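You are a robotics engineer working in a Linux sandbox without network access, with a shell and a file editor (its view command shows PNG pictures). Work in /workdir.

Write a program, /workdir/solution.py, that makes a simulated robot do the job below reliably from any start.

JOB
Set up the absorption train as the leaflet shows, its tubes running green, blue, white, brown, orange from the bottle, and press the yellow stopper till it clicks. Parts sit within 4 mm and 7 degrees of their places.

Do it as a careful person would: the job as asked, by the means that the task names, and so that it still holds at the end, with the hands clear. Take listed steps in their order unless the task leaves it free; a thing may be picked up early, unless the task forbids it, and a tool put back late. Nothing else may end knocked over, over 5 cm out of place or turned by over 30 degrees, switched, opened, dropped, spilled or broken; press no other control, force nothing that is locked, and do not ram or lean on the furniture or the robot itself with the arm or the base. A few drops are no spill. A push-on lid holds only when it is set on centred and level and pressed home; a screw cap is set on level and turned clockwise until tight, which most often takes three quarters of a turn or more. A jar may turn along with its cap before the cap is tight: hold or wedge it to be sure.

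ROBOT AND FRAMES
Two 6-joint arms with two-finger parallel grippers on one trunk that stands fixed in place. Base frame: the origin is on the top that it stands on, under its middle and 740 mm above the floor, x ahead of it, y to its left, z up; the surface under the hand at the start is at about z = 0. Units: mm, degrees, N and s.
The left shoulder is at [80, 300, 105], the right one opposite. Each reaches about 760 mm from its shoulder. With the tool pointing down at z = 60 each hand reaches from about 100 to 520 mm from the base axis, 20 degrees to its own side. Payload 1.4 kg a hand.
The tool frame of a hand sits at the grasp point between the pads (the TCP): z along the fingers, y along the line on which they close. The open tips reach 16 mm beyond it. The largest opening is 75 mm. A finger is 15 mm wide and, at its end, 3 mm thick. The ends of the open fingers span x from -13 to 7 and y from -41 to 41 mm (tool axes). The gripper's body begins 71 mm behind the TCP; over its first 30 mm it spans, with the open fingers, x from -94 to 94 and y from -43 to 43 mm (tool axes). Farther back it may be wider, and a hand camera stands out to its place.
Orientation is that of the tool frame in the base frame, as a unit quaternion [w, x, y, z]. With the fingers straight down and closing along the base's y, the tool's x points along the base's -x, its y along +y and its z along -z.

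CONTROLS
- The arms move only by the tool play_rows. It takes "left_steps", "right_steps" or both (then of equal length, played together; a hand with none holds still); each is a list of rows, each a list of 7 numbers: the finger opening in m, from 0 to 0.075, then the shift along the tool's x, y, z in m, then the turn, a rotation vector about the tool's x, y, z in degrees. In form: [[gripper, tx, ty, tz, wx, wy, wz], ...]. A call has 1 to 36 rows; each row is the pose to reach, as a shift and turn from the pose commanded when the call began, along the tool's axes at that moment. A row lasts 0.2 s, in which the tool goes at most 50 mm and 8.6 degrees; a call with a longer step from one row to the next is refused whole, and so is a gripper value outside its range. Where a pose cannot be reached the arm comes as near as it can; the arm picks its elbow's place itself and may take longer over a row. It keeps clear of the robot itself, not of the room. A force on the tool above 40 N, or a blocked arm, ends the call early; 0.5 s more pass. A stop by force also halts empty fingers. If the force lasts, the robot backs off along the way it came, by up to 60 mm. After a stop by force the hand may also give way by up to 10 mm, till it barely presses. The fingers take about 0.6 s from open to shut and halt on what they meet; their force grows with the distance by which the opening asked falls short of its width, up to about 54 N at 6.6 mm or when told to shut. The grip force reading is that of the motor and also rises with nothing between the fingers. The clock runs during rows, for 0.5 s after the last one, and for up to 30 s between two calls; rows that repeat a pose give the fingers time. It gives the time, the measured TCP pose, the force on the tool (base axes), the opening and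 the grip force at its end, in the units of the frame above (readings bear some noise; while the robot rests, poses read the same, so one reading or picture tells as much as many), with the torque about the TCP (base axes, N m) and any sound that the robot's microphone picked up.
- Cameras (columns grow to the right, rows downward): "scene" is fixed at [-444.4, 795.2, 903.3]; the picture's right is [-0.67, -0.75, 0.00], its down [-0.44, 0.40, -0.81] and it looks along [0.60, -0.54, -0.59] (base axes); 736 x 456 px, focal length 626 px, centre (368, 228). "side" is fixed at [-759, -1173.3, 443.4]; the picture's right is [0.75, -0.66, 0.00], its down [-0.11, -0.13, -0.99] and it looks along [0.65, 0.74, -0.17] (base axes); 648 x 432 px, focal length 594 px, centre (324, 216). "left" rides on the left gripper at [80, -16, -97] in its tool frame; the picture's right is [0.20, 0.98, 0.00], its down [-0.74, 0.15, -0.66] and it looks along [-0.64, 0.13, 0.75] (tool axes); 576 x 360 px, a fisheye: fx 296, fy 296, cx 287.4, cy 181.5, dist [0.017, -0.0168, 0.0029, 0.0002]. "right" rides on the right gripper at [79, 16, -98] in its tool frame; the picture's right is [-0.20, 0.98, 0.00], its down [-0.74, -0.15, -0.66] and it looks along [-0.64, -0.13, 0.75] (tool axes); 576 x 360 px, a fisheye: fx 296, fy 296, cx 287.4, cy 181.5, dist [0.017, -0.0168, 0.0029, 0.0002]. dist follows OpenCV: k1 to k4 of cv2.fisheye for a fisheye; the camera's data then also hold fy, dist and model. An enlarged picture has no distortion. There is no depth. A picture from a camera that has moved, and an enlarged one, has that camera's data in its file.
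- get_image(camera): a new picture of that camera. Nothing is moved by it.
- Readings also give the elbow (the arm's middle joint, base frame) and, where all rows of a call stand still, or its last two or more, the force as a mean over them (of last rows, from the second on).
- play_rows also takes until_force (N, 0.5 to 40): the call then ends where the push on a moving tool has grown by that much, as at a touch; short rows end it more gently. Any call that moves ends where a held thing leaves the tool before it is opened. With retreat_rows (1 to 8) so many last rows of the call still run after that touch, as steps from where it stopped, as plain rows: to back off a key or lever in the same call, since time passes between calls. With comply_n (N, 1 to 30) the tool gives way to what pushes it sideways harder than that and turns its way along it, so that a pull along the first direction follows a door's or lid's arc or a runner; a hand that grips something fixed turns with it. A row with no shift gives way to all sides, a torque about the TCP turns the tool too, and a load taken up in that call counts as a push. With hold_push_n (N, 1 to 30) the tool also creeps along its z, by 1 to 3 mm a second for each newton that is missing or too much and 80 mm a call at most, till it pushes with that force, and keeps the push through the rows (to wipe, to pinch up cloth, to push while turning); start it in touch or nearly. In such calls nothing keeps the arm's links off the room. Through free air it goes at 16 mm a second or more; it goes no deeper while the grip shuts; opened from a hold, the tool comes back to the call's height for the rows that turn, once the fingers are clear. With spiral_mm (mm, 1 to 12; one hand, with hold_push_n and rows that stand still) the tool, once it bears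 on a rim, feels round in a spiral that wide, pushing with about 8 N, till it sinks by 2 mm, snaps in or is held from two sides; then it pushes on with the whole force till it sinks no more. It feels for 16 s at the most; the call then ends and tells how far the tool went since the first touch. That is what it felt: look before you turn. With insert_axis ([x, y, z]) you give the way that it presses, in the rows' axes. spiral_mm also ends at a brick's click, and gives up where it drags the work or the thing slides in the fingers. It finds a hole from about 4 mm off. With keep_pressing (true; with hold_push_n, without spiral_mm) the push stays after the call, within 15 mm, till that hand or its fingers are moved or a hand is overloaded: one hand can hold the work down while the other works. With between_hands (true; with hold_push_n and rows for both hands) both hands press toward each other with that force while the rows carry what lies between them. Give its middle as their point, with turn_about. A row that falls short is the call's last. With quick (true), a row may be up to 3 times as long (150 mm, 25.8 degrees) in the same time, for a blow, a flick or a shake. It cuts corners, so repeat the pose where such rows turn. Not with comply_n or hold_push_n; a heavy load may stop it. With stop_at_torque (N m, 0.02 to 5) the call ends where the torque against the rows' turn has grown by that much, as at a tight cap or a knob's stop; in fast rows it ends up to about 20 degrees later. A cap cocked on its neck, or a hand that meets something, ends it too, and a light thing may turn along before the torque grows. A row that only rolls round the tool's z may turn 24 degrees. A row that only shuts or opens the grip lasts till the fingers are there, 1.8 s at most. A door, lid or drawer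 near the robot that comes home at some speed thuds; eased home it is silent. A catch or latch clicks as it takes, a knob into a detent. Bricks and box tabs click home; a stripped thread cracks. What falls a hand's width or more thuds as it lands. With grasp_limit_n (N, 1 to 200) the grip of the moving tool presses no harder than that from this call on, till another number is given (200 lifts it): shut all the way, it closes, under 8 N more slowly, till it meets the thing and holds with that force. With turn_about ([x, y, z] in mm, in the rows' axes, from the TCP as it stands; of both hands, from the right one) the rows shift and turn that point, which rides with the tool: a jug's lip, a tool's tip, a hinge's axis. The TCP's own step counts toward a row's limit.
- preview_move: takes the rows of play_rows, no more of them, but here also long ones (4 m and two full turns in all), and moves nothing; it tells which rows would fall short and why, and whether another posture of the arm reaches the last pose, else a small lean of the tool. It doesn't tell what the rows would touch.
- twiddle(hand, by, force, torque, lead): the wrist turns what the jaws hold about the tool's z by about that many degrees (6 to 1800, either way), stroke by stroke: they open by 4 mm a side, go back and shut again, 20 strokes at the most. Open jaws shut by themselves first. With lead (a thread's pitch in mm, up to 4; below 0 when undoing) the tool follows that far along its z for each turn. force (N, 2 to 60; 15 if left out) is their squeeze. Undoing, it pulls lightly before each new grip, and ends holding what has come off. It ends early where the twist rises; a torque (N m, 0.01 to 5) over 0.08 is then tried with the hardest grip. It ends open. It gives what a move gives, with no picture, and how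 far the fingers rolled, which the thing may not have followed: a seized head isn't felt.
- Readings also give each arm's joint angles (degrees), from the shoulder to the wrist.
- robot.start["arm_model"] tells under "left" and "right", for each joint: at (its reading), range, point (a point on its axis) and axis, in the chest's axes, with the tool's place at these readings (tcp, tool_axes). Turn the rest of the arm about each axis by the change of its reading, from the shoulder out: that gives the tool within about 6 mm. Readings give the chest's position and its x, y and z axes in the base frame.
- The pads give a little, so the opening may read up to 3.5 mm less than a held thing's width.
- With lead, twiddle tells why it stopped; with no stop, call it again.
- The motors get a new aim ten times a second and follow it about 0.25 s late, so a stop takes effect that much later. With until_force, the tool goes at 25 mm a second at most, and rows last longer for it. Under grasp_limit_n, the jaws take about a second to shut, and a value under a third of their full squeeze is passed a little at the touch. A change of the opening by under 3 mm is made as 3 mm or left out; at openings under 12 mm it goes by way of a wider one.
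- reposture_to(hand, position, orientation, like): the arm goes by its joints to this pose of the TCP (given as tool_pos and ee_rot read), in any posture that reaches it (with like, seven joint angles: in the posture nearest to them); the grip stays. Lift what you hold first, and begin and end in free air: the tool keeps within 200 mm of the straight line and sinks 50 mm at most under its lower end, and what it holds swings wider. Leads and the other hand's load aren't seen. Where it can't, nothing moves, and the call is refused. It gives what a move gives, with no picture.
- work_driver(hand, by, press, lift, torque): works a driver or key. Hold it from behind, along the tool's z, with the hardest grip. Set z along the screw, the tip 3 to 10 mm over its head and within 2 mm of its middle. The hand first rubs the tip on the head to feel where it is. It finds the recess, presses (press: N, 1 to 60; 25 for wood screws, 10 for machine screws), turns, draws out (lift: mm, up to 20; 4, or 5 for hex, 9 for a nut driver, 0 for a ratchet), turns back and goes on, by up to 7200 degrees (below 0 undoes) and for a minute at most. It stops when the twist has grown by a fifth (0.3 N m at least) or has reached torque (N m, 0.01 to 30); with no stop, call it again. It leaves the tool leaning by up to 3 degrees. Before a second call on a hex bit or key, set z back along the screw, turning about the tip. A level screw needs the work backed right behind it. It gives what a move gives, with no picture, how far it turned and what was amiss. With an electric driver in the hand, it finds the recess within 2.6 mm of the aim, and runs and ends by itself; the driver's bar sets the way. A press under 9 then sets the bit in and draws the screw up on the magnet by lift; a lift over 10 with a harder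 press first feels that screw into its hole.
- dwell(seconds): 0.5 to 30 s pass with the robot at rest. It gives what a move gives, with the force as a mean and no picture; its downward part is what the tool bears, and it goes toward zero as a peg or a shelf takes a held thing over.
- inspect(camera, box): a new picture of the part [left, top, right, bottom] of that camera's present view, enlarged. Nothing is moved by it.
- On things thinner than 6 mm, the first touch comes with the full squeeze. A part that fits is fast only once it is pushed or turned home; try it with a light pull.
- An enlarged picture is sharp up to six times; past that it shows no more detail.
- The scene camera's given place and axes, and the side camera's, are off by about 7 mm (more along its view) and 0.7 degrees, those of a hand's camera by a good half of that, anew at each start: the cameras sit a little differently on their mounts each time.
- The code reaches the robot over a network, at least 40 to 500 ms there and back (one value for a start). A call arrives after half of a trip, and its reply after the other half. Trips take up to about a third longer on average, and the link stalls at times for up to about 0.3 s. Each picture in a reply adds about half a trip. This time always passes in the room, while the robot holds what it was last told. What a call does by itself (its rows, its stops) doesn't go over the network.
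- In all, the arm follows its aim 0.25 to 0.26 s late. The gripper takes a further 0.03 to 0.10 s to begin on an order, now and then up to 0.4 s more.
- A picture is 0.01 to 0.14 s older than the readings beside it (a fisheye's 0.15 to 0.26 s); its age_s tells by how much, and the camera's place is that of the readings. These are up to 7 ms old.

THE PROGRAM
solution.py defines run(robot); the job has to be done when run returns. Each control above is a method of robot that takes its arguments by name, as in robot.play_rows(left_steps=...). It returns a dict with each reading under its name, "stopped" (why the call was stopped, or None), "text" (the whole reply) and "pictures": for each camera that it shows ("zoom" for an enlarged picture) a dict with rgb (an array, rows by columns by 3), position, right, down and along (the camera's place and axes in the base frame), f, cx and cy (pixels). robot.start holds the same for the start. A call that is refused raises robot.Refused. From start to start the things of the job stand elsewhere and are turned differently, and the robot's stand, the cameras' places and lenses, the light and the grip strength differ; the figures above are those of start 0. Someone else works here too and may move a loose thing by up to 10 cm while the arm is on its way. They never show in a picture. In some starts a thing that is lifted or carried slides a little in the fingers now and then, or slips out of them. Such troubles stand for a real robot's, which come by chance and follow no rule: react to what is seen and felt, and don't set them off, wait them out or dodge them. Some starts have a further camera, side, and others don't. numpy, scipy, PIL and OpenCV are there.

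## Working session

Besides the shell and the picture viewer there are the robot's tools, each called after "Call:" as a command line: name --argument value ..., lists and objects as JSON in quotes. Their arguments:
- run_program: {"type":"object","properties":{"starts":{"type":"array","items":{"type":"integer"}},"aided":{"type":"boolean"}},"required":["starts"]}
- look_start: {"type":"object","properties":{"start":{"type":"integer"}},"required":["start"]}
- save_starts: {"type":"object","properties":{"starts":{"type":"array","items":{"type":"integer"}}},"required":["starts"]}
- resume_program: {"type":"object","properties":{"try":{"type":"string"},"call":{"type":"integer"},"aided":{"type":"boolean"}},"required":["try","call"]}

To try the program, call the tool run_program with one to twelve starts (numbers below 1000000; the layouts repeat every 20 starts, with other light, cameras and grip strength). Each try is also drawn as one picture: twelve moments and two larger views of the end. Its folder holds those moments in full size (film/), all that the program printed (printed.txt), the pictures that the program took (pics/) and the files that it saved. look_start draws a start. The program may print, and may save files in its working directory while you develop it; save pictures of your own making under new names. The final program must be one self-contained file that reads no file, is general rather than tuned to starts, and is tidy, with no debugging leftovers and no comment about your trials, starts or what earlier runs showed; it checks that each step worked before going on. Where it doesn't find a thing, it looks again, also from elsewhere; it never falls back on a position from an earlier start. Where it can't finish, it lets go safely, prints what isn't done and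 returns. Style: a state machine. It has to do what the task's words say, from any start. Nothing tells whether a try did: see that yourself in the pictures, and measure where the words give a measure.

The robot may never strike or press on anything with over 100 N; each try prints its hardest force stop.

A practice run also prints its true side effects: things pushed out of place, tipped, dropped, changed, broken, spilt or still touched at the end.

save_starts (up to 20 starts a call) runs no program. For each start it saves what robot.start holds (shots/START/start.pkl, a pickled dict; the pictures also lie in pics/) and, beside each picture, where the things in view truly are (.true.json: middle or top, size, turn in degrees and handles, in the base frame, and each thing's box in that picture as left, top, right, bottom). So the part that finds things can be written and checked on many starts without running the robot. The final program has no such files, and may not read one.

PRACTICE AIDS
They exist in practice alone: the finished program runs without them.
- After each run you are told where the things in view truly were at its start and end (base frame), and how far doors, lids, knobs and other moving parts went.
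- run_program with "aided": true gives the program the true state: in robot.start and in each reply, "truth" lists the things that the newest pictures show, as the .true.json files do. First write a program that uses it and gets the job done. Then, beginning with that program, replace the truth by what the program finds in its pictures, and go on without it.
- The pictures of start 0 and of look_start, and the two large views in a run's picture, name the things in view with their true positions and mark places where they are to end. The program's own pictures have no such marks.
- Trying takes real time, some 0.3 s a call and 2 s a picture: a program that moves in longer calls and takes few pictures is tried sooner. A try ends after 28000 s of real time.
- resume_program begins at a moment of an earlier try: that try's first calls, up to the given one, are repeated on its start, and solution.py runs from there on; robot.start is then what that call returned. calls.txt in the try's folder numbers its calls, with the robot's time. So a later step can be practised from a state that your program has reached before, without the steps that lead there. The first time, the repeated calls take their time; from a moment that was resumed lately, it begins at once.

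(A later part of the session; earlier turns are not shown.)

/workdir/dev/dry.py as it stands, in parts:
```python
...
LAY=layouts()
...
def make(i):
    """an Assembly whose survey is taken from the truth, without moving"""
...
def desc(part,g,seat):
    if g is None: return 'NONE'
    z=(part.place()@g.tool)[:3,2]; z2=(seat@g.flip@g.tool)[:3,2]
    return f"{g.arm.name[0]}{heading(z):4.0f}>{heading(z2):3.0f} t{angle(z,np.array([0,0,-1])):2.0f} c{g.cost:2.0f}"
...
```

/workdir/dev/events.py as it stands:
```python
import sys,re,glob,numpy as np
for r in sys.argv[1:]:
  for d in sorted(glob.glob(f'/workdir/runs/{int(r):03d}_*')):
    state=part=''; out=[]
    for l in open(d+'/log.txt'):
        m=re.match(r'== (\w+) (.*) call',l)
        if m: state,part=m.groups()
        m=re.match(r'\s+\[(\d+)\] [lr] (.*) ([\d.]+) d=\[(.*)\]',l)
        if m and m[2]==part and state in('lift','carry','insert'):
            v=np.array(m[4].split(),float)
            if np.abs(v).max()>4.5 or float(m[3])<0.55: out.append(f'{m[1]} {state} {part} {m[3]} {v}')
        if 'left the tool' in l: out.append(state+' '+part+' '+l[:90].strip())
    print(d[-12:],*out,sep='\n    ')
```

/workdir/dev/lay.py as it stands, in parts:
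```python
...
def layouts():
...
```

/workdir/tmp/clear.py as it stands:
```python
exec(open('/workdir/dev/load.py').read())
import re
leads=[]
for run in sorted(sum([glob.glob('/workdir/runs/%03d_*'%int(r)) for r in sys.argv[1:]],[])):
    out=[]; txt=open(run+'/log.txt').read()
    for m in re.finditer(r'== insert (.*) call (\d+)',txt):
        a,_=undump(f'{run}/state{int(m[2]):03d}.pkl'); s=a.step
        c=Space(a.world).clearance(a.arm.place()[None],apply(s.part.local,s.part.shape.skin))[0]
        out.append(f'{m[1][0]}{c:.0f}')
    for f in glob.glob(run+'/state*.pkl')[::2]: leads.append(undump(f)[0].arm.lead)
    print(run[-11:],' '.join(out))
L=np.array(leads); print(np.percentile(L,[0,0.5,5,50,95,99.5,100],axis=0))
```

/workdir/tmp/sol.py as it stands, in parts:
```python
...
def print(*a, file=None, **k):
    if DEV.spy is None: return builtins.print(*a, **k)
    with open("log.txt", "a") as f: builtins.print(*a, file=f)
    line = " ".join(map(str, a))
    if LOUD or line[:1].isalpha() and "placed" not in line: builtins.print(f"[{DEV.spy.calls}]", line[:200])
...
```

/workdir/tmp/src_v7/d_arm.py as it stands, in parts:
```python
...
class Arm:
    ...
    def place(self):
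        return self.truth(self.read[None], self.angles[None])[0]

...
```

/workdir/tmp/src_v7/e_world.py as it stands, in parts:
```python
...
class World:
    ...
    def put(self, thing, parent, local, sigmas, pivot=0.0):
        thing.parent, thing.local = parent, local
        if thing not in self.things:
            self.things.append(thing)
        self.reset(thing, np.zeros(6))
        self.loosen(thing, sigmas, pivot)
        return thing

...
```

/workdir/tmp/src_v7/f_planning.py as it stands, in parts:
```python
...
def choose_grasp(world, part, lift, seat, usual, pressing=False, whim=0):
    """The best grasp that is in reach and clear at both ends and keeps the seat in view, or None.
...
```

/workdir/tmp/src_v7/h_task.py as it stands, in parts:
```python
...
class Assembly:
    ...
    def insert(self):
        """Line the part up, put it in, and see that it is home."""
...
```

Call:
run_program --starts '[62,63,64,65,66,67,68,69,70,71,73,76]'

```text
start 62: the program ran to its end; ended at 894 s after 498 calls; force stops 0; side effects: none; picture: runs/049_start62/film.png
truly, at the start (base frame, mm): absorption rack middle [298.0, 64.0, 41.0], turned -92.0 degrees; two-necked bottle middle [281.0, 399.0, 64.0], turned -93.0 degrees; green absorption tube middle [400.0, 348.0, 63.0], turned -93.0 degrees; blue absorption tube middle [407.0, 485.0, 63.0], turned -93.0 degrees; white absorption tube middle [398.0, 302.0, 63.0], turned -93.0 degrees; brown absorption tube middle [405.0, 439.0, 63.0], turned -93.0 degrees; orange absorption tube middle [402.0, 393.0, 63.0], turned -93.0 degrees; glass bridge middle [270.0, -202.0, 30.0], turned -90.0 degrees; glass bridge middle [270.0, -318.0, 30.0], turned -90.0 degrees; glass bridge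 middle [330.0, -202.0, 30.0], turned -90.0 degrees; glass bridge middle [330.0, -318.0, 30.0], turned -90.0 degrees; glass bridge middle [390.0, -202.0, 30.0], turned -90.0 degrees; guard tube middle [450.0, -310.0, 49.0], turned -90.0 degrees; dropping funnel middle [450.0, -210.0, 57.0], turned -90.0 degrees; funnel stopper middle [390.0, -318.0, 21.0], turned 90.0 degrees; bridge tray middle [355.0, -260.0, 9.0], turned -90.0 degrees
truly, at the end (base frame, mm): absorption rack middle [298.0, 64.0, 41.0], turned -92.0 degrees; two-necked bottle middle [302.0, 189.0, 77.0], turned -92.0 degrees; green absorption tube middle [300.0, 139.0, 76.0], turned -92.0 degrees; blue absorption tube middle [299.0, 89.0, 76.0], turned -92.0 degrees; white absorption tube middle [298.0, 39.0, 76.0], turned -92.0 degrees; brown absorption tube middle [296.0, -11.0, 76.0], turned -92.0 degrees; orange absorption tube middle [295.0, -61.0, 76.0], turned -92.0 degrees; glass bridge middle [281.0, 165.0, 150.0], turned -94.0 degrees; glass bridge middle [317.0, 114.0, 151.0], turned 89.0 degrees; glass bridge middle [278.0, 65.0, 150.0], turned -90.0 degrees; glass bridge middle [316.0, 14.0, 150.0], turned -92.0 degrees; glass bridge middle [276.0, -34.0, 150.0], turned -90.0 degrees; guard tube middle [315.0, -59.0, 169.0], turned -89.0 degrees; dropping funnel middle [321.0, 189.0, 177.0], turned -91.0 degrees; funnel stopper middle [321.0, 189.0, 233.0], turned 86.0 degrees; absorption tube tray middle [351.0, 396.0, 27.0], turned -93.0 degrees
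[491] PRESS {'heard': 'snap'}
[498] real 94.837859211

start 63: the program ran to its end; ended at 744 s after 503 calls; force stops 0; side effects: none; picture: runs/049_start63/film.png
truly, at the start (base frame, mm): absorption rack middle [269.0, 64.0, 41.0], turned -93.0 degrees; two-necked bottle middle [223.0, 401.0, 64.0], turned -94.0 degrees; green absorption tube middle [340.0, 346.0, 63.0], turned -94.0 degrees; blue absorption tube middle [347.0, 484.0, 63.0], turned -96.0 degrees; white absorption tube middle [337.0, 301.0, 63.0], turned -94.0 degrees; brown absorption tube middle [347.0, 437.0, 63.0], turned -94.0 degrees; orange absorption tube middle [343.0, 392.0, 63.0], turned -94.0 degrees; glass bridge middle [220.0, -202.0, 30.0], turned -90.0 degrees; glass bridge middle [220.0, -318.0, 30.0], turned -90.0 degrees; glass bridge middle [280.0, -202.0, 30.0], turned -90.0 degrees; glass bridge middle [280.0, -318.0, 30.0], turned -90.0 degrees; glass bridge middle [340.0, -202.0, 30.0], turned -90.0 degrees; guard tube middle [400.0, -310.0, 49.0], turned -90.0 degrees; dropping funnel middle [400.0, -210.0, 57.0], turned -90.0 degrees; funnel stopper middle [340.0, -318.0, 21.0], turned 90.0 degrees; bridge tray middle [305.0, -260.0, 9.0], turned -90.0 degrees
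truly, at the end (base frame, mm): absorption rack middle [269.0, 64.0, 41.0], turned -93.0 degrees; two-necked bottle middle [275.0, 188.0, 77.0], turned -93.0 degrees; green absorption tube middle [273.0, 139.0, 76.0], turned -93.0 degrees; blue absorption tube middle [270.0, 89.0, 76.0], turned -93.0 degrees; white absorption tube middle [268.0, 39.0, 76.0], turned -93.0 degrees; brown absorption tube middle [265.0, -11.0, 76.0], turned -93.0 degrees; orange absorption tube middle [263.0, -61.0, 76.0], turned -93.0 degrees; glass bridge middle [255.0, 164.0, 150.0], turned -93.0 degrees; glass bridge middle [290.0, 113.0, 150.0], turned 87.0 degrees; glass bridge middle [250.0, 65.0, 150.0], turned -92.0 degrees; glass bridge middle [286.0, 14.0, 150.0], turned 86.0 degrees; glass bridge middle [244.0, -34.0, 150.0], turned -92.0 degrees; guard tube middle [282.0, -60.0, 169.0], turned -93.0 degrees; dropping funnel middle [294.0, 187.0, 177.0], turned -97.0 degrees; funnel stopper middle [294.0, 187.0, 233.0], turned 90.0 degrees; absorption tube tray middle [292.0, 396.0, 27.0], turned -94.0 degrees
[496] PRESS {'heard': 'snap'}
[503] real 93.931171637

start 64: the program ran to its end; ended at 768 s after 486 calls; force stops 0; side effects: none; picture: runs/049_start64/film.png
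truly, at the start (base frame, mm): absorption rack middle [264.0, 55.0, 41.0], turned -90.0 degrees; two-necked bottle middle [222.0, 375.0, 64.0], turned -88.0 degrees; green absorption tube middle [344.0, 333.0, 63.0], turned -88.0 degrees; blue absorption tube middle [341.0, 471.0, 63.0], turned -88.0 degrees; white absorption tube middle [345.0, 287.0, 63.0], turned -88.0 degrees; brown absorption tube middle [342.0, 424.0, 63.0], turned -88.0 degrees; orange absorption tube middle [343.0, 378.0, 63.0], turned -88.0 degrees; glass bridge middle [220.0, -202.0, 30.0], turned -90.0 degrees; glass bridge middle [220.0, -318.0, 30.0], turned -90.0 degrees; glass bridge middle [280.0, -202.0, 30.0], turned -90.0 degrees; glass bridge middle [280.0, -318.0, 30.0], turned -90.0 degrees; glass bridge middle [340.0, -202.0, 30.0], turned -90.0 degrees; guard tube middle [400.0, -310.0, 49.0], turned -90.0 degrees; dropping funnel middle [400.0, -210.0, 57.0], turned -90.0 degrees; funnel stopper middle [340.0, -318.0, 21.0], turned 90.0 degrees; bridge tray middle [305.0, -260.0, 9.0], turned -90.0 degrees
truly, at the end (base frame, mm): absorption rack middle [264.0, 55.0, 41.0], turned -90.0 degrees; two-necked bottle middle [263.0, 181.0, 77.0], turned -89.0 degrees; green absorption tube middle [263.0, 130.0, 76.0], turned -90.0 degrees; blue absorption tube middle [264.0, 80.0, 76.0], turned -90.0 degrees; white absorption tube middle [264.0, 30.0, 76.0], turned -90.0 degrees; brown absorption tube middle [264.0, -20.0, 76.0], turned -90.0 degrees; orange absorption tube middle [265.0, -70.0, 76.0], turned -89.0 degrees; glass bridge middle [244.0, 156.0, 150.0], turned -91.0 degrees; glass bridge middle [282.0, 106.0, 151.0], turned 91.0 degrees; glass bridge middle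 [245.0, 56.0, 150.0], turned -88.0 degrees; glass bridge middle [284.0, 6.0, 150.0], turned -90.0 degrees; glass bridge middle [246.0, -44.0, 150.0], turned -89.0 degrees; guard tube middle [285.0, -68.0, 169.0], turned -88.0 degrees; dropping funnel middle [283.0, 181.0, 177.0], turned -90.0 degrees; funnel stopper middle [283.0, 181.0, 233.0], turned 90.0 degrees; absorption tube tray middle [292.0, 377.0, 27.0], turned -88.0 degrees
[479] PRESS {'heard': 'snap'}
[486] real 87.519510251

start 65: the program ran to its end; ended at 707 s after 493 calls; force stops 0; side effects: none; picture: runs/049_start65/film.png
truly, at the start (base frame, mm): absorption rack middle [252.0, 16.0, 41.0], turned -92.0 degrees; two-necked bottle middle [231.0, 332.0, 64.0], turned -90.0 degrees; green absorption tube middle [352.0, 286.0, 63.0], turned -90.0 degrees; blue absorption tube middle [353.0, 424.0, 63.0], turned -90.0 degrees; white absorption tube middle [352.0, 240.0, 63.0], turned -90.0 degrees; brown absorption tube middle [353.0, 377.0, 63.0], turned -90.0 degrees; orange absorption tube middle [352.0, 332.0, 63.0], turned -90.0 degrees; glass bridge middle [220.0, -252.0, 30.0], turned -90.0 degrees; glass bridge middle [220.0, -368.0, 30.0], turned -90.0 degrees; glass bridge middle [280.0, -252.0, 30.0], turned -90.0 degrees; glass bridge middle [280.0, -368.0, 30.0], turned -90.0 degrees; glass bridge middle [340.0, -252.0, 30.0], turned -90.0 degrees; guard tube middle [400.0, -360.0, 49.0], turned -90.0 degrees; dropping funnel middle [400.0, -260.0, 57.0], turned -90.0 degrees; funnel stopper middle [340.0, -368.0, 21.0], turned 90.0 degrees; absorption tube tray middle [301.0, 332.0, 27.0], turned -90.0 degrees
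truly, at the end (base frame, mm): absorption rack middle [252.0, 16.0, 41.0], turned -92.0 degrees; two-necked bottle middle [256.0, 141.0, 77.0], turned -92.0 degrees; green absorption tube middle [255.0, 91.0, 76.0], turned -93.0 degrees; blue absorption tube middle [253.0, 41.0, 76.0], turned -93.0 degrees; white absorption tube middle [251.0, -9.0, 76.0], turned -93.0 degrees; brown absorption tube middle [249.0, -59.0, 76.0], turned -92.0 degrees; orange absorption tube middle [247.0, -109.0, 76.0], turned -92.0 degrees; glass bridge middle [237.0, 116.0, 150.0], turned -92.0 degrees; glass bridge middle [273.0, 65.0, 150.0], turned 88.0 degrees; glass bridge middle [233.0, 17.0, 151.0], turned -91.0 degrees; glass bridge middle [270.0, -35.0, 150.0], turned 87.0 degrees; glass bridge middle [230.0, -82.0, 151.0], turned -93.0 degrees; guard tube middle [267.0, -107.0, 169.0], turned -91.0 degrees; dropping funnel middle [276.0, 140.0, 177.0], turned -92.0 degrees; funnel stopper middle [276.0, 140.0, 233.0], turned 89.0 degrees; absorption tube tray middle [301.0, 332.0, 27.0], turned -90.0 degrees
[486] PRESS {'heard': 'snap'}
[493] real 86.751137201

start 66: the program ran to its end; ended at 716 s after 504 calls; force stops 0; side effects: none; picture: runs/049_start66/film.png
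truly, at the start (base frame, mm): absorption rack middle [263.0, 101.0, 41.0], turned -94.0 degrees; two-necked bottle middle [239.0, 433.0, 64.0], turned -88.0 degrees; green absorption tube middle [361.0, 390.0, 63.0], turned -88.0 degrees; blue absorption tube middle [357.0, 528.0, 63.0], turned -88.0 degrees; white absorption tube middle [363.0, 344.0, 63.0], turned -88.0 degrees; brown absorption tube middle [359.0, 482.0, 63.0], turned -88.0 degrees; orange absorption tube middle [360.0, 436.0, 63.0], turned -88.0 degrees; glass bridge middle [220.0, -152.0, 30.0], turned -90.0 degrees; glass bridge middle [220.0, -268.0, 30.0], turned -90.0 degrees; glass bridge middle [280.0, -152.0, 30.0], turned -90.0 degrees; glass bridge middle [280.0, -268.0, 30.0], turned -90.0 degrees; glass bridge middle [340.0, -152.0, 30.0], turned -90.0 degrees; guard tube middle [400.0, -260.0, 49.0], turned -90.0 degrees; dropping funnel middle [400.0, -160.0, 57.0], turned -90.0 degrees; funnel stopper middle [340.0, -268.0, 21.0], turned 90.0 degrees; bridge tray middle [305.0, -210.0, 9.0], turned -90.0 degrees
truly, at the end (base frame, mm): absorption rack middle [263.0, 101.0, 41.0], turned -94.0 degrees; two-necked bottle middle [272.0, 226.0, 77.0], turned -94.0 degrees; green absorption tube middle [268.0, 176.0, 76.0], turned -94.0 degrees; blue absorption tube middle [264.0, 126.0, 76.0], turned -94.0 degrees; white absorption tube middle [261.0, 76.0, 76.0], turned -94.0 degrees; brown absorption tube middle [257.0, 27.0, 76.0], turned -94.0 degrees; orange absorption tube middle [254.0, -23.0, 76.0], turned -94.0 degrees; glass bridge middle [252.0, 203.0, 150.0], turned -94.0 degrees; glass bridge middle [286.0, 149.0, 150.0], turned -95.0 degrees; glass bridge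 middle [244.0, 102.0, 150.0], turned -94.0 degrees; glass bridge middle [279.0, 50.0, 150.0], turned -93.0 degrees; glass bridge middle [237.0, 4.0, 150.0], turned -94.0 degrees; guard tube middle [273.0, -24.0, 169.0], turned -93.0 degrees; dropping funnel middle [292.0, 225.0, 177.0], turned -95.0 degrees; funnel stopper middle [292.0, 225.0, 233.0], turned 87.0 degrees; absorption tube tray middle [309.0, 435.0, 27.0], turned -88.0 degrees
[497] PRESS {'heard': 'snap'}
[504] real 91.688455472

start 67: the program ran to its end; ended at 725 s after 501 calls; force stops 0; side effects: none; picture: runs/049_start67/film.png
truly, at the start (base frame, mm): absorption rack middle [268.0, 158.0, 41.0], turned -96.0 degrees; two-necked bottle middle [222.0, 478.0, 64.0], turned -92.0 degrees; green absorption tube middle [342.0, 429.0, 63.0], turned -92.0 degrees; blue absorption tube middle [345.0, 566.0, 63.0], turned -92.0 degrees; white absorption tube middle [340.0, 383.0, 63.0], turned -92.0 degrees; brown absorption tube middle [344.0, 520.0, 63.0], turned -92.0 degrees; orange absorption tube middle [343.0, 474.0, 63.0], turned -92.0 degrees; glass bridge middle [220.0, -102.0, 30.0], turned -90.0 degrees; glass bridge middle [220.0, -218.0, 30.0], turned -90.0 degrees; glass bridge middle [280.0, -102.0, 30.0], turned -90.0 degrees; glass bridge middle [280.0, -218.0, 30.0], turned -90.0 degrees; glass bridge middle [340.0, -102.0, 30.0], turned -90.0 degrees; guard tube middle [400.0, -210.0, 49.0], turned -90.0 degrees; dropping funnel middle [400.0, -110.0, 57.0], turned -90.0 degrees; funnel stopper middle [340.0, -218.0, 21.0], turned 90.0 degrees; bridge tray middle [305.0, -160.0, 9.0], turned -90.0 degrees
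truly, at the end (base frame, mm): absorption rack middle [268.0, 158.0, 41.0], turned -96.0 degrees; two-necked bottle middle [281.0, 282.0, 77.0], turned -96.0 degrees; green absorption tube middle [276.0, 233.0, 76.0], turned -96.0 degrees; blue absorption tube middle [270.0, 183.0, 76.0], turned -96.0 degrees; white absorption tube middle [265.0, 133.0, 76.0], turned -96.0 degrees; brown absorption tube middle [260.0, 84.0, 76.0], turned -96.0 degrees; orange absorption tube middle [255.0, 34.0, 76.0], turned -96.0 degrees; glass bridge middle [260.0, 259.0, 150.0], turned -97.0 degrees; glass bridge middle [291.0, 206.0, 150.0], turned -97.0 degrees; glass bridge middle [248.0, 160.0, 150.0], turned -96.0 degrees; glass bridge middle [281.0, 107.0, 150.0], turned -97.0 degrees; glass bridge middle [238.0, 62.0, 150.0], turned -94.0 degrees; guard tube middle [274.0, 35.0, 169.0], turned -96.0 degrees; dropping funnel middle [301.0, 280.0, 177.0], turned -96.0 degrees; funnel stopper middle [301.0, 280.0, 233.0], turned 81.0 degrees; absorption tube tray middle [292.0, 476.0, 27.0], turned -92.0 degrees
[115] LIFT {'stopped': 'stopped in row 6 (left hand): the held thing left the tool; the commanded pose is now the measured one'}
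[115] lift: the blue tube isn't in the hand
[494] PRESS {'heard': 'snap'}
[501] real 95.672630823

start 68: the program ran to its end; ended at 747 s after 484 calls; force stops 0; side effects: none; picture: runs/049_start68/film.png
truly, at the start (base frame, mm): absorption rack middle [213.0, -35.0, 41.0], turned -86.0 degrees; two-necked bottle middle [186.0, 289.0, 64.0], turned -91.0 degrees; green absorption tube middle [305.0, 240.0, 63.0], turned -89.0 degrees; blue absorption tube middle [301.0, 378.0, 63.0], turned -88.0 degrees; white absorption tube middle [307.0, 194.0, 63.0], turned -88.0 degrees; brown absorption tube middle [303.0, 332.0, 63.0], turned -88.0 degrees; orange absorption tube middle [302.0, 286.0, 63.0], turned -88.0 degrees; glass bridge middle [170.0, -302.0, 30.0], turned -90.0 degrees; glass bridge middle [170.0, -418.0, 30.0], turned -90.0 degrees; glass bridge middle [230.0, -302.0, 30.0], turned -90.0 degrees; glass bridge middle [230.0, -418.0, 30.0], turned -90.0 degrees; glass bridge middle [290.0, -302.0, 30.0], turned -90.0 degrees; guard tube middle [350.0, -410.0, 49.0], turned -90.0 degrees; dropping funnel middle [350.0, -310.0, 57.0], turned -90.0 degrees; funnel stopper middle [290.0, -418.0, 21.0], turned 90.0 degrees; absorption tube tray middle [253.0, 285.0, 27.0], turned -88.0 degrees
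truly, at the end (base frame, mm): absorption rack middle [213.0, -35.0, 41.0], turned -86.0 degrees; two-necked bottle middle [204.0, 90.0, 77.0], turned -86.0 degrees; green absorption tube middle [208.0, 40.0, 76.0], turned -86.0 degrees; blue absorption tube middle [211.0, -10.0, 76.0], turned -86.0 degrees; white absorption tube middle [215.0, -60.0, 76.0], turned -86.0 degrees; brown absorption tube middle [218.0, -109.0, 76.0], turned -86.0 degrees; orange absorption tube middle [221.0, -159.0, 76.0], turned -86.0 degrees; glass bridge middle [187.0, 64.0, 150.0], turned -86.0 degrees; glass bridge middle [228.0, 17.0, 150.0], turned 93.0 degrees; glass bridge middle [193.0, -35.0, 150.0], turned -85.0 degrees; glass bridge middle [236.0, -83.0, 150.0], turned 94.0 degrees; glass bridge middle [201.0, -135.0, 151.0], turned -86.0 degrees; guard tube middle [242.0, -156.0, 169.0], turned -83.0 degrees; dropping funnel middle [223.0, 91.0, 177.0], turned -87.0 degrees; funnel stopper middle [223.0, 91.0, 233.0], turned 96.0 degrees; bridge tray middle [255.0, -360.0, 9.0], turned -90.0 degrees
[477] PRESS {'heard': 'snap'}
[484] real 84.268728761

start 69: the program ran to its end; ended at 718 s after 496 calls; force stops 0; side effects: none; picture: runs/049_start69/film.png
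truly, at the start (base frame, mm): absorption rack middle [314.0, 145.0, 41.0], turned -91.0 degrees; two-necked bottle middle [261.0, 494.0, 64.0], turned -90.0 degrees; green absorption tube middle [382.0, 448.0, 63.0], turned -90.0 degrees; blue absorption tube middle [382.0, 586.0, 63.0], turned -90.0 degrees; white absorption tube middle [381.0, 402.0, 63.0], turned -90.0 degrees; brown absorption tube middle [382.0, 540.0, 63.0], turned -90.0 degrees; orange absorption tube middle [382.0, 494.0, 63.0], turned -90.0 degrees; glass bridge middle [269.0, -106.0, 30.0], turned -92.0 degrees; glass bridge middle [265.0, -222.0, 30.0], turned -92.0 degrees; glass bridge middle [329.0, -109.0, 30.0], turned -92.0 degrees; glass bridge middle [325.0, -225.0, 30.0], turned -92.0 degrees; glass bridge middle [389.0, -111.0, 30.0], turned -92.0 degrees; guard tube middle [445.0, -221.0, 49.0], turned -92.0 degrees; dropping funnel middle [449.0, -121.0, 57.0], turned -92.0 degrees; funnel stopper middle [385.0, -227.0, 21.0], turned 88.0 degrees; bridge tray middle [352.0, -167.0, 9.0], turned -92.0 degrees
truly, at the end (base frame, mm): absorption rack middle [314.0, 145.0, 41.0], turned -91.0 degrees; two-necked bottle middle [316.0, 270.0, 77.0], turned -91.0 degrees; green absorption tube middle [315.0, 220.0, 76.0], turned -91.0 degrees; blue absorption tube middle [314.0, 171.0, 76.0], turned -91.0 degrees; white absorption tube middle [314.0, 120.0, 76.0], turned -90.0 degrees; brown absorption tube middle [313.0, 70.0, 76.0], turned -91.0 degrees; orange absorption tube middle [313.0, 21.0, 76.0], turned -91.0 degrees; glass bridge middle [296.0, 245.0, 150.0], turned -91.0 degrees; glass bridge middle [333.0, 195.0, 150.0], turned -91.0 degrees; glass bridge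 middle [294.0, 146.0, 150.0], turned -90.0 degrees; glass bridge middle [333.0, 95.0, 150.0], turned -91.0 degrees; glass bridge middle [294.0, 47.0, 150.0], turned -90.0 degrees; guard tube middle [333.0, 23.0, 169.0], turned -90.0 degrees; dropping funnel middle [335.0, 270.0, 177.0], turned -88.0 degrees; funnel stopper middle [335.0, 270.0, 233.0], turned 92.0 degrees; absorption tube tray middle [331.0, 494.0, 27.0], turned -90.0 degrees
[489] PRESS {'heard': 'snap'}
[496] real 95.783457382

start 70: the program ran to its end; ended at 708 s after 492 calls; force stops 0; side effects: none; picture: runs/049_start70/film.png
truly, at the start (base frame, mm): absorption rack middle [313.0, 59.0, 41.0], turned -86.0 degrees; two-necked bottle middle [284.0, 371.0, 64.0], turned -87.0 degrees; green absorption tube middle [408.0, 331.0, 63.0], turned -87.0 degrees; blue absorption tube middle [401.0, 468.0, 63.0], turned -87.0 degrees; white absorption tube middle [410.0, 285.0, 63.0], turned -87.0 degrees; brown absorption tube middle [403.0, 422.0, 63.0], turned -87.0 degrees; orange absorption tube middle [406.0, 376.0, 63.0], turned -87.0 degrees; glass bridge middle [270.0, -202.0, 30.0], turned -90.0 degrees; glass bridge middle [270.0, -318.0, 30.0], turned -90.0 degrees; glass bridge middle [330.0, -202.0, 30.0], turned -90.0 degrees; glass bridge middle [330.0, -318.0, 30.0], turned -90.0 degrees; glass bridge middle [390.0, -202.0, 30.0], turned -90.0 degrees; guard tube middle [450.0, -310.0, 49.0], turned -90.0 degrees; dropping funnel middle [450.0, -210.0, 57.0], turned -90.0 degrees; funnel stopper middle [390.0, -318.0, 21.0], turned 90.0 degrees; bridge tray middle [355.0, -260.0, 9.0], turned -90.0 degrees
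truly, at the end (base frame, mm): absorption rack middle [313.0, 59.0, 41.0], turned -86.0 degrees; two-necked bottle middle [304.0, 183.0, 77.0], turned -85.0 degrees; green absorption tube middle [307.0, 133.0, 76.0], turned -86.0 degrees; blue absorption tube middle [311.0, 84.0, 76.0], turned -86.0 degrees; white absorption tube middle [315.0, 34.0, 76.0], turned -86.0 degrees; brown absorption tube middle [319.0, -16.0, 76.0], turned -86.0 degrees; orange absorption tube middle [323.0, -66.0, 76.0], turned -86.0 degrees; glass bridge middle [287.0, 156.0, 150.0], turned -86.0 degrees; glass bridge middle [328.0, 110.0, 150.0], turned 94.0 degrees; glass bridge middle [293.0, 58.0, 150.0], turned -85.0 degrees; glass bridge middle [336.0, 11.0, 150.0], turned -85.0 degrees; glass bridge middle [301.0, -42.0, 150.0], turned -85.0 degrees; guard tube middle [342.0, -63.0, 169.0], turned -88.0 degrees; dropping funnel middle [323.0, 185.0, 177.0], turned -89.0 degrees; funnel stopper middle [323.0, 185.0, 233.0], turned 93.0 degrees; absorption tube tray middle [354.0, 374.0, 27.0], turned -87.0 degrees
[485] PRESS {'heard': 'snap'}
[492] real 95.248149597

start 71: the program ran to its end; ended at 771 s after 519 calls; force stops 0; side effects: none; picture: runs/049_start71/film.png
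truly, at the start (base frame, mm): absorption rack middle [256.0, 162.0, 41.0], turned -86.0 degrees; two-necked bottle middle [235.0, 480.0, 64.0], turned -90.0 degrees; green absorption tube middle [356.0, 434.0, 63.0], turned -90.0 degrees; blue absorption tube middle [356.0, 572.0, 63.0], turned -90.0 degrees; white absorption tube middle [356.0, 388.0, 63.0], turned -90.0 degrees; brown absorption tube middle [356.0, 526.0, 63.0], turned -90.0 degrees; orange absorption tube middle [356.0, 480.0, 63.0], turned -90.0 degrees; glass bridge middle [220.0, -102.0, 30.0], turned -90.0 degrees; glass bridge middle [220.0, -218.0, 30.0], turned -90.0 degrees; glass bridge middle [280.0, -102.0, 30.0], turned -90.0 degrees; glass bridge middle [280.0, -218.0, 30.0], turned -90.0 degrees; glass bridge middle [340.0, -102.0, 30.0], turned -90.0 degrees; guard tube middle [400.0, -210.0, 49.0], turned -90.0 degrees; dropping funnel middle [400.0, -110.0, 57.0], turned -90.0 degrees; funnel stopper middle [340.0, -218.0, 21.0], turned 90.0 degrees; absorption tube tray middle [305.0, 480.0, 27.0], turned -90.0 degrees
truly, at the end (base frame, mm): absorption rack middle [256.0, 162.0, 41.0], turned -86.0 degrees; two-necked bottle middle [247.0, 286.0, 77.0], turned -86.0 degrees; green absorption tube middle [250.0, 236.0, 76.0], turned -86.0 degrees; blue absorption tube middle [254.0, 187.0, 76.0], turned -86.0 degrees; white absorption tube middle [258.0, 137.0, 76.0], turned -86.0 degrees; brown absorption tube middle [262.0, 87.0, 76.0], turned -86.0 degrees; orange absorption tube middle [266.0, 38.0, 76.0], turned -86.0 degrees; glass bridge middle [230.0, 260.0, 150.0], turned -86.0 degrees; glass bridge middle [272.0, 213.0, 150.0], turned -86.0 degrees; glass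 bridge middle [237.0, 161.0, 150.0], turned -85.0 degrees; glass bridge middle [279.0, 114.0, 150.0], turned -86.0 degrees; glass bridge middle [245.0, 62.0, 150.0], turned -85.0 degrees; guard tube middle [286.0, 41.0, 169.0], turned -86.0 degrees; dropping funnel middle [266.0, 288.0, 177.0], turned -87.0 degrees; funnel stopper middle [266.0, 288.0, 233.0], turned 91.0 degrees; absorption tube tray middle [305.0, 480.0, 27.0], turned -90.0 degrees
[311] insert: the bottle-green bridge doesn't go in
[512] PRESS {'heard': 'snap'}
[519] real 95.093384462

start 73: the program ran to its end; ended at 706 s after 493 calls; force stops 0; side effects: none; picture: runs/049_start73/film.png
truly, at the start (base frame, mm): absorption rack middle [316.0, 47.0, 41.0], turned -88.0 degrees; two-necked bottle middle [285.0, 380.0, 64.0], turned -90.0 degrees; green absorption tube middle [406.0, 334.0, 63.0], turned -90.0 degrees; blue absorption tube middle [406.0, 472.0, 63.0], turned -90.0 degrees; white absorption tube middle [406.0, 288.0, 63.0], turned -90.0 degrees; brown absorption tube middle [406.0, 426.0, 63.0], turned -90.0 degrees; orange absorption tube middle [406.0, 380.0, 63.0], turned -90.0 degrees; glass bridge middle [270.0, -202.0, 30.0], turned -90.0 degrees; glass bridge middle [270.0, -318.0, 30.0], turned -90.0 degrees; glass bridge middle [330.0, -202.0, 30.0], turned -90.0 degrees; glass bridge middle [330.0, -318.0, 30.0], turned -90.0 degrees; glass bridge middle [390.0, -202.0, 30.0], turned -90.0 degrees; guard tube middle [450.0, -310.0, 49.0], turned -90.0 degrees; dropping funnel middle [450.0, -210.0, 57.0], turned -90.0 degrees; funnel stopper middle [390.0, -318.0, 21.0], turned 90.0 degrees; bridge tray middle [355.0, -260.0, 9.0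], turned -90.0 degrees
truly, at the end (base frame, mm): absorption rack middle [316.0, 47.0, 41.0], turned -88.0 degrees; two-necked bottle middle [312.0, 172.0, 77.0], turned -88.0 degrees; green absorption tube middle [314.0, 122.0, 76.0], turned -88.0 degrees; blue absorption tube middle [315.0, 72.0, 76.0], turned -88.0 degrees; white absorption tube middle [318.0, 22.0, 76.0], turned -88.0 degrees; brown absorption tube middle [319.0, -28.0, 76.0], turned -88.0 degrees; orange absorption tube middle [321.0, -78.0, 76.0], turned -88.0 degrees; glass bridge middle [294.0, 146.0, 150.0], turned -88.0 degrees; glass bridge middle [334.0, 98.0, 150.0], turned 91.0 degrees; glass bridge middle [297.0, 47.0, 150.0], turned -87.0 degrees; glass bridge middle [338.0, -2.0, 150.0], turned -87.0 degrees; glass bridge middle [303.0, -53.0, 151.0], turned -87.0 degrees; guard tube middle [342.0, -75.0, 169.0], turned -89.0 degrees; dropping funnel middle [331.0, 173.0, 177.0], turned -93.0 degrees; funnel stopper middle [331.0, 173.0, 233.0], turned 92.0 degrees; absorption tube tray middle [355.0, 380.0, 27.0], turned -90.0 degrees
[486] PRESS {'heard': 'snap'}
[493] real 98.984092633

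start 76: the program ran to its end; ended at 702 s after 505 calls; force stops 0; side effects: none; picture: runs/049_start76/film.png
truly, at the start (base frame, mm): absorption rack middle [301.0, 172.0, 41.0], turned -92.0 degrees; two-necked bottle middle [262.0, 483.0, 64.0], turned -91.0 degrees; green absorption tube middle [382.0, 434.0, 63.0], turned -91.0 degrees; blue absorption tube middle [385.0, 572.0, 63.0], turned -91.0 degrees; white absorption tube middle [381.0, 388.0, 63.0], turned -91.0 degrees; brown absorption tube middle [384.0, 526.0, 63.0], turned -91.0 degrees; orange absorption tube middle [383.0, 480.0, 63.0], turned -91.0 degrees; glass bridge middle [270.0, -102.0, 30.0], turned -90.0 degrees; glass bridge middle [270.0, -218.0, 30.0], turned -90.0 degrees; glass bridge middle [330.0, -102.0, 30.0], turned -90.0 degrees; glass bridge middle [330.0, -218.0, 30.0], turned -90.0 degrees; glass bridge middle [390.0, -102.0, 30.0], turned -90.0 degrees; guard tube middle [450.0, -210.0, 49.0], turned -90.0 degrees; dropping funnel middle [450.0, -110.0, 57.0], turned -90.0 degrees; funnel stopper middle [390.0, -218.0, 21.0], turned 90.0 degrees; bridge tray middle [355.0, -160.0, 9.0], turned -90.0 degrees
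truly, at the end (base frame, mm): absorption rack middle [301.0, 172.0, 41.0], turned -92.0 degrees; two-necked bottle middle [306.0, 297.0, 77.0], turned -92.0 degrees; green absorption tube middle [304.0, 247.0, 76.0], turned -92.0 degrees; blue absorption tube middle [302.0, 197.0, 76.0], turned -92.0 degrees; white absorption tube middle [300.0, 148.0, 76.0], turned -92.0 degrees; brown absorption tube middle [298.0, 98.0, 76.0], turned -92.0 degrees; orange absorption tube middle [297.0, 48.0, 76.0], turned -92.0 degrees; glass bridge middle [285.0, 273.0, 150.0], turned -93.0 degrees; glass bridge middle [321.0, 222.0, 150.0], turned -93.0 degrees; glass bridge middle [280.0, 174.0, 150.0], turned -93.0 degrees; glass bridge middle [317.0, 123.0, 151.0], turned -91.0 degrees; glass bridge middle [278.0, 75.0, 150.0], turned -91.0 degrees; guard tube middle [316.0, 49.0, 169.0], turned -94.0 degrees; dropping funnel middle [325.0, 297.0, 177.0], turned -93.0 degrees; funnel stopper middle [325.0, 297.0, 233.0], turned 93.0 degrees; absorption tube tray middle [332.0, 481.0, 27.0], turned -91.0 degrees
[498] PRESS {'heard': 'snap'}
[505] real 96.017423029
```

```bash
cd /workdir; python3 dev/events.py 49; grep -h " way " runs/049_*/log.txt | awk '{print $2, ($3=="None"?"None":"ok")}' | sort | uniq -c; sed -n '/== carry bottle-green/,/== release bottle-green/p' runs/049_start71/log.txt | cut -c1-135; python3 tmp/clear.py 49
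```

```text
/049_start62
/049_start63
    62 insert bottle 0.53 [-0.   0.2  0.   0.1  0.   0.1]
/049_start64
/049_start65
    417 lift funnel 0.53 [-0.6  0.8  0.8  0.3  0.1 -0.3]
    421 carry funnel 0.53 [ 0.7 -0.3  0.1 -0.1 -0.4 -0.7]
    424 insert funnel 0.50 [ 0.2 -0.1  0.  -0.  -0.1  0. ]
/049_start66
    61 carry bottle 0.71 [-0.  -0.9 -5.  -0.   0.1 -0.2]
    283 carry white-brown bridge 0.72 [ 0.8  3.8 -0.   4.8 -0.6  0.2]
/049_start67
    lift blue tube (115) l n=7 at [333.1 570.  172.9] lag [ -0.   -0.1 -11.9   0.2  -0.1   0.1] F [ 0.5  0.
    222 carry orange tube 0.77 [-2.5 -6.3 -1.2 -3.   1.   1.5]
/049_start68
    51 lift bottle 0.80 [ -0.2  -1.8 -29.2  -0.7   0.2   1. ]
    117 carry blue tube 0.76 [-1.6 -7.6 -2.  -3.8  1.1 -2.3]
    173 lift brown tube 0.84 [  0.5  -6.  -11.2  -3.2   0.2   2.9]
/049_start69
/049_start70
    74 insert bottle 0.53 [-0.4  0.1  0.2  0.1  0.2 -0.2]
/049_start71
/049_start73
    388 lift guard tube 0.52 [-1.1  0.6  1.7  1.   0.3  1.9]
    424 carry funnel 0.48 [ 0.1 -0.1  0.  -0.   0.   0.3]
/049_start76
      7 16 ok
      7 22 None
    554 22 ok
== carry bottle-green bridge call 299 t=450.1
  way 22 3 0.5s [14.9 15. ]
  (300) r n=24 at [232.5 252.6 197.4] lag [-2.7 -3.   1.  -0.3 -0.  -0.2] F [-0.5 -1.8 -0.5] w 11.2 g 49.6   
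  (301) r n=1 at [232.5 252.6 197.4] lag [-2.7 -3.   1.  -0.3 -0.  -0.2] F [-1.  -1.7 -1. ] w 11.2 g 48.7   
    [302] r rack 0.65 d=[ 1.7 -0.3  1.2 -0.4 -0.3 -0.3]
    [302] r bottle 0.60 d=[-0.6 -0.2 -0.3 -0.3  0.1  0.1]
    [302] r green tube 0.55 d=[-0.1  0.3 -0.3 -0.6  0.3  0.4]
    [302] r bottle-green bridge 0.70 d=[0.  0.  0.1 0.1 0.1 0.1]
== insert bottle-green bridge call 302 t=458.2
  (303) r n=3 at [235.8 257.1 190.5] lag [-1.2 -1.1 -1.  -0.1  0.1 -0.2] F [-1.6 -2.5 -1.4] w 11.2 g 48.6   
  (304) r n=1 at [235.7 257.1 190.8] lag [-1.3 -1.1 -0.8 -0.1  0.1 -0.2] F [-0.9 -1.  -0.4] w 11.2 g 49.8   
    [305] r rack 0.71 d=[ 0.   0.2  0.2  0.  -0.   0.1]
    [305] r bottle 0.55 d=[-0.4 -0.1 -0.  -0.1  0.1 -0.1]
    [305] r green tube 0.57 d=[ 0.  -0.   0.  -0.1  0.1  0. ]
    [305] r bottle-green bridge 0.72 d=[ 0.4 -0.  -0.   0.  -0.2 -0. ]
  (306) r n=3 at [235.5 257.5 181.5] lag [-0.9 -0.6 -1.7 -0.4  0.3 -0.3] F [0.2 0.6 0.1] w 11.2 g 49.7   
  (307) r n=3 at [235.4 257.  179.5] lag [-0.7 -0.5 -4.4 -0.8  0.6 -0.4] F [2.  3.7 1.5] w 11.2 g 49.4   
  (308) r n=3 at [235.  258.2 180.1] lag [-0.7  1.  -5.9 -0.7  0.3 -0.2] F [1.7 1.9 0. ] w 11.2 g 50.1   
  (309) r n=3 at [234.6 256.4 180.2] lag [-1.   0.2 -7.5 -0.9  0.4 -0. ] F [-0.1  0.4 -1. ] w 11.2 g 49.3   
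  (310) r n=3 at [234.8 255.8 182.5] lag [-0.9 -0.5 -6.9 -0.9  0.4  0. ] F [4.1 5.3 2.2] w 11.2 g 49.9   
  (311) r n=4 at [235.9 256.7 175.8] lag [0.1 0.1 1.1 0.2 0.1 0.1] F [2.8 7.3 0.9] w 11.2 g 48.9   
  lower_in False 8.1
insert: the bottle-green bridge doesn't go in
== retry bottle-green bridge call 311 t=470.6
  (312) r n=1 at [234.7 257.  174.6] lag [-1.1  0.4 -0.1 -0.   0.   0.1] F [0.2 1.8 1.2] w 11.2 g 49.2   
  (313) r n=1 at [234.7 257.  174.6] lag [-1.1  0.4 -0.1 -0.   0.   0.1] F [0.7 1.2 1.8] w 11.2 g 48.8   
    [314] r bottle-green bridge 0.77 d=[ 0.7 -0.1 -0.   0.1 -0.3 -0. ] 2s
  (315) r n=4 at [234.5 255.9 202.1] lag [-1.2 -1.2  0.5 -0.   0.1 -0. ] F [-2.3 -3.4 -3.3] w 11.2 g 49.1   
== carry bottle-green bridge call 315 t=475.5
  way 22 1 0.0s [21.8 20. ]
  (316) r n=4 at [235.1 258.  202.8] lag [-0.9  0.1  1.  -0.1  0.   0. ] F [-0.4 -1.2 -1.1] w 11.2 g 50.3   
  (317) r n=1 at [235.1 258.  202.9] lag [-0.9  0.1  1.1 -0.1  0.   0. ] F [-0.4 -1.5 -1.5] w 11.2 g 50.0   
    [318] r rack 0.60 d=[-0.7 -2.3 -0.4 -0.4  0.   0.2]
    [318] r bottle 0.58 d=[-0.4 -0.   0.2  0.   0.2 -0.1]
    [318] r green tube 0.56 d=[ 0.1  0.1  0.  -0.1  0.1  0.2]
    [318] r bottle-green bridge 0.71 d=[-0.2  0.   0.   0.   0.1  0. ]
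== insert bottle-green bridge call 318 t=477.9
  (319) r n=3 at [236.2 256.8 185.7] lag [ 0.2 -0.4 -6.1 -0.8  0.1 -0.2] F [0.9 0.4 0.4] w 11.2 g 49.2   
  (320) r n=1 at [236.1 256.9 185.8] lag [ 0.1 -0.3 -6.  -0.7  0.1 -0.1] F [0.3 1.5 0.3] w 11.2 g 49.4   
    [321] r rack 0.87 d=[ 0.5  0.5  0.5  0.1 -0.  -0. ]
    [321] r bottle 0.55 d=[-0.3 -0.  -0.  -0.1  0.1 -0. ]
    [321] r green tube 0.56 d=[ 0.2 -0.   0.  -0.1  0.   0.2]
    [321] r bottle-green bridge 0.70 d=[-0.   0.   0.   0.   0.   0.1]
  (322) r n=3 at [234.2 257.4 181.9] lag [-0.4 -0.6 -4.8 -0.6  0.  -0.2] F [3.5 5.9 2.2] w 11.2 g 49.5   
  (323) r n=4 at [233.8 257.9 167.8] lag [-0.9 -0.2 -4.6 -0.5 -0.1 -0.2] F [0.2 0.9 1. ] w 11.2 g 48.5   
  lower_in True 0.1
  (324) r n=2 at [234.  258.7 168.3] lag [-1.3  1.4  3.8  0.6 -0.2  0.1] F [2.6 4.7 3.5] w 11.2 g 49.4   
  (325) r n=1 at [234.5 258.4 168. ] lag [-0.8  1.1  3.5  0.6 -0.1 -0.1] F [0.4 1.5 2. ] w 11.2 g 50.0   
    [326] r rack 0.80 d=[ 0.9 -1.6  0.3 -0.2 -0.2 -0.1]
    [326] r bottle 0.50 d=[-1.1 -0.  -0.3 -0.1 -0.  -0. ]
    [326] r green tube 0.61 d=[-0.7  0.1 -0.1  0.   0.1  0.1]
    [326] r bottle-green bridge 0.78 d=[ 0.1  0.   0.   0.  -0.1 -0. ]
  insert State.RELEASE 0.7
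== release bottle-green bridge call 326 t=486.5
049_start62 b17 g16 b14 w13 b16 o14 g12 w13 b15 b13 b19 g20 f20 s19
049_start63 b17 g17 b15 w13 b16 o15 g15 w15 b17 b19 b17 g14 f12 s18
049_start64 b15 g13 b17 w13 b13 o12 g12 w12 b13 b15 b16 g15 f17 s13
049_start65 b15 g17 b15 w12 b11 o10 g22 w18 b18 b15 b15 g16 f18 s13
049_start66 b10 g19 b18 w10 b16 o15 g18 w17 b18 b18 b16 g18 f15 s14
049_start67 b17 g17 b21 w16 b15 o16 g13 w16 b16 b17 b14 g17 f16 s18
049_start68 b16 g15 b14 w15 b10 o17 g14 w16 b19 b17 b16 g16 f15 s16
049_start69 b17 g15 b16 w14 b13 o12 g16 w14 b16 b20 b18 g16 f13 s20
049_start70 b16 g12 b16 w15 b15 o12 g18 w17 b17 b17 b17 g20 f13 s19
049_start71 b17 g17 b16 w14 b17 o16 g20 w13 b17 b22 b17 b21 g18 f11 s16
049_start73 b17 g15 b15 w16 b17 o11 g15 w12 b15 b14 b17 g17 f14 s16
049_start76 b16 g17 b19 w12 b19 o11 g15 w16 b8 b16 b20 g19 f15 s14
[[-2.72 -2.53 -3.63 -1.05 -1.03 -0.54]
 [-1.38 -1.91 -3.02 -0.88 -0.88 -0.4 ]
 [-0.89 -1.19 -1.72 -0.5  -0.52 -0.26]
 [ 0.25  0.08  0.29  0.   -0.01 -0.01]
 [ 1.81  1.45  3.98  0.49  0.25  0.21]
 [ 3.33  2.44  6.56  0.95  0.5   0.35]
 [ 4.12  2.73  8.62  1.29  0.65  0.41]]
```

```bash
cd /workdir && cat dev/lay.py; python3 - <<'E'
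import sys; sys.path.insert(0,'/workdir/dev')
from lay import layouts
import numpy as np
L=layouts()
for i in range(20):
    l=L[i]; print(i,*[np.round(l[k]).astype(int) for k in ('bridge tray','absorption rack','orange')])
E
```

```text
import json,glob,numpy as np
def layouts():
    out=[]
    for i in range(20):
        L={'bridges':[]}
        for f in sorted(glob.glob(f'/workdir/shots/{i}/pics/000_*.true.json'))[::-1]:
          for t in json.load(open(f))['things']:
            v=np.array(t['centre'][:2]+[t['yaw']])
            if t['name']=='glass bridge':
                if not any(np.allclose(v,b) for b in L['bridges']): L['bridges'].append(v)
            else: L[t['name'].replace(' absorption tube','')]=v
        if 'bridge tray' not in L:
            v=L['funnel stopper']; y=L['bridges'][0][2]; c,s=np.cos(np.radians(y)),np.sin(np.radians(y))
            L['bridge tray']=np.array([v[0]-c*58+s*35,v[1]-s*58-c*35,y])
        out.append(L)
    return out
0 [ 355 -260  -90] [319  65 -92] [386 394 -88]
1 [ 351 -255  -88] [318  67 -94] [404 378 -89]
2 [ 355 -260  -90] [298  64 -92] [402 393 -93]
3 [ 305 -260  -90] [269  64 -93] [343 392 -94]
4 [ 305 -260  -90] [264  55 -90] [343 378 -88]
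5 [ 305 -310  -90] [252  16 -92] [352 332 -90]
6 [ 305 -210  -90] [263 101 -94] [360 436 -88]
7 [ 305 -160  -90] [268 158 -96] [343 474 -92]
8 [ 255 -360  -90] [213 -35 -86] [302 286 -88]
9 [ 352 -167  -92] [314 145 -91] [382 494 -90]
10 [ 355 -260  -90] [313  59 -86] [406 376 -87]
11 [ 305 -160  -90] [256 162 -86] [356 480 -90]
12 [ 355 -210  -90] [306 105 -90] [410 437 -89]
13 [ 355 -260  -90] [316  47 -88] [406 380 -90]
14 [ 355 -260  -90] [315  74 -92] [403 389 -87]
15 [ 355 -260  -90] [312  63 -84] [392 376 -88]
16 [ 355 -160  -90] [301 172 -92] [383 480 -91]
17 [ 305 -310  -90] [264   3 -86] [338 331 -93]
18 [ 355 -260  -90] [301  57 -90] [406 380 -90]
19 [ 350 -235  -89] [297  73 -89] [391 394 -91]
```

```bash
cd /workdir && cat > tmp/synth.py <<'E'
import sys; sys.path.insert(0,'/workdir/dev')
import dry
from dry import *
rng=np.random.default_rng(int(sys.argv[1]))
for dx in eval(sys.argv[2]):
  for dy in (-100,-50,0,50,100):
    u=lambda a: rng.choice([-1,1])*a*rng.uniform(0.6,1)
    LAY[0]={'bridge tray':np.array([355+dx,-260+dy,-90]),'absorption rack':np.array([310+dx+u(12),60+dy+u(15),-90+u(6)]),'orange':np.array([396+dx+u(15),385+dy+u(12),-90+u(4)])}
    a=make(0); out=[]
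    for st in a.steps:
        g=choose_grasp(a.world,st.part,st.lift,st.seat,a.arm,st.pressing); a.arm=g.arm if g else a.arm
        if g is None or g.cost>(22 if st.pressing else 13): out.append(st.part.name[:9]+":"+desc(st.part,g,st.seat.place()))
        a.world.put(st.part,st.seat.holder,st.seat.local,np.ones(6))
    print(dx,dy,LAY[0]['absorption rack'].round(),' | '.join(out),flush=True)
E
(python3 tmp/synth.py 1 "(0,-50,-100)" > tmp/s1.txt &  python3 tmp/synth.py 2 "(0,-100,50)" > tmp/s2.txt; wait); cat tmp/s1.txt tmp/s2.txt
```

```text
0 -100 [298. -30. -86.] orange tu:l -72>-71 t40 c14
0 -50 [299.  -2. -85.] 
0 0 [318.  46. -95.] 
0 50 [318.  95. -94.] 
0 100 [300. 148. -95.] 
-50 -100 [270. -26. -96.] 
-50 -50 [252.  -4. -84.] 
-50 0 [249.  71. -95.] 
-50 50 [251. 123. -85.] 
-50 100 [249. 150. -86.] 
-100 -100 [202. -29. -86.] bottle:l -33>-26 t25 c17
-100 -50 [200.  22. -85.] green-blu:l -90>-85 t55 c23
-100 0 [218.  71. -94.] green-blu:l -90>-94 t43 c17 | bottle-gr:NONE
-100 50 [200.  98. -96.] stopper:r  39> 39 t63 c32
-100 100 [202. 149. -94.] green-blu:NONE | stopper:r  86> 86 t65 c38
0 -100 [319. -54. -95.] orange tu:l -63>-65 t45 c14
0 -50 [300.  20. -85.] 
0 0 [302.  49. -84.] 
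0 50 [318. 120. -84.] 
0 100 [320. 174. -96.] bottle-gr:r  90> 84 t58 c23
-100 -100 [220. -50. -94.] bottle:l -34>-34 t25 c17 | bottle-gr:l -90>-94 t44 c16
-100 -50 [198.  -3. -95.] green-blu:l -90>-95 t55 c23 | bottle-gr:NONE
-100 0 [203.  46. -95.] green-blu:l -90>-95 t43 c17 | bottle-gr:NONE
-100 50 [220. 123. -96.] 
-100 100 [222. 146. -94.] 
50 -100 [369. -29. -95.] orange tu:l -65>-72 t45 c14
50 -50 [369.  -1. -94.] orange tu:l -57>-64 t40 c14
50 0 [371.  69. -85.] green-blu:NONE | funnel:r  60> 65 t55 c24 | stopper:NONE
50 50 [348.  97. -86.] funnel:l -30>-26 t50 c14 | stopper:l -60>-56 t55 c15
50 100 [370. 174. -96.] green-blu:r  90> 84 t58 c21 | bottle-gr:NONE
```

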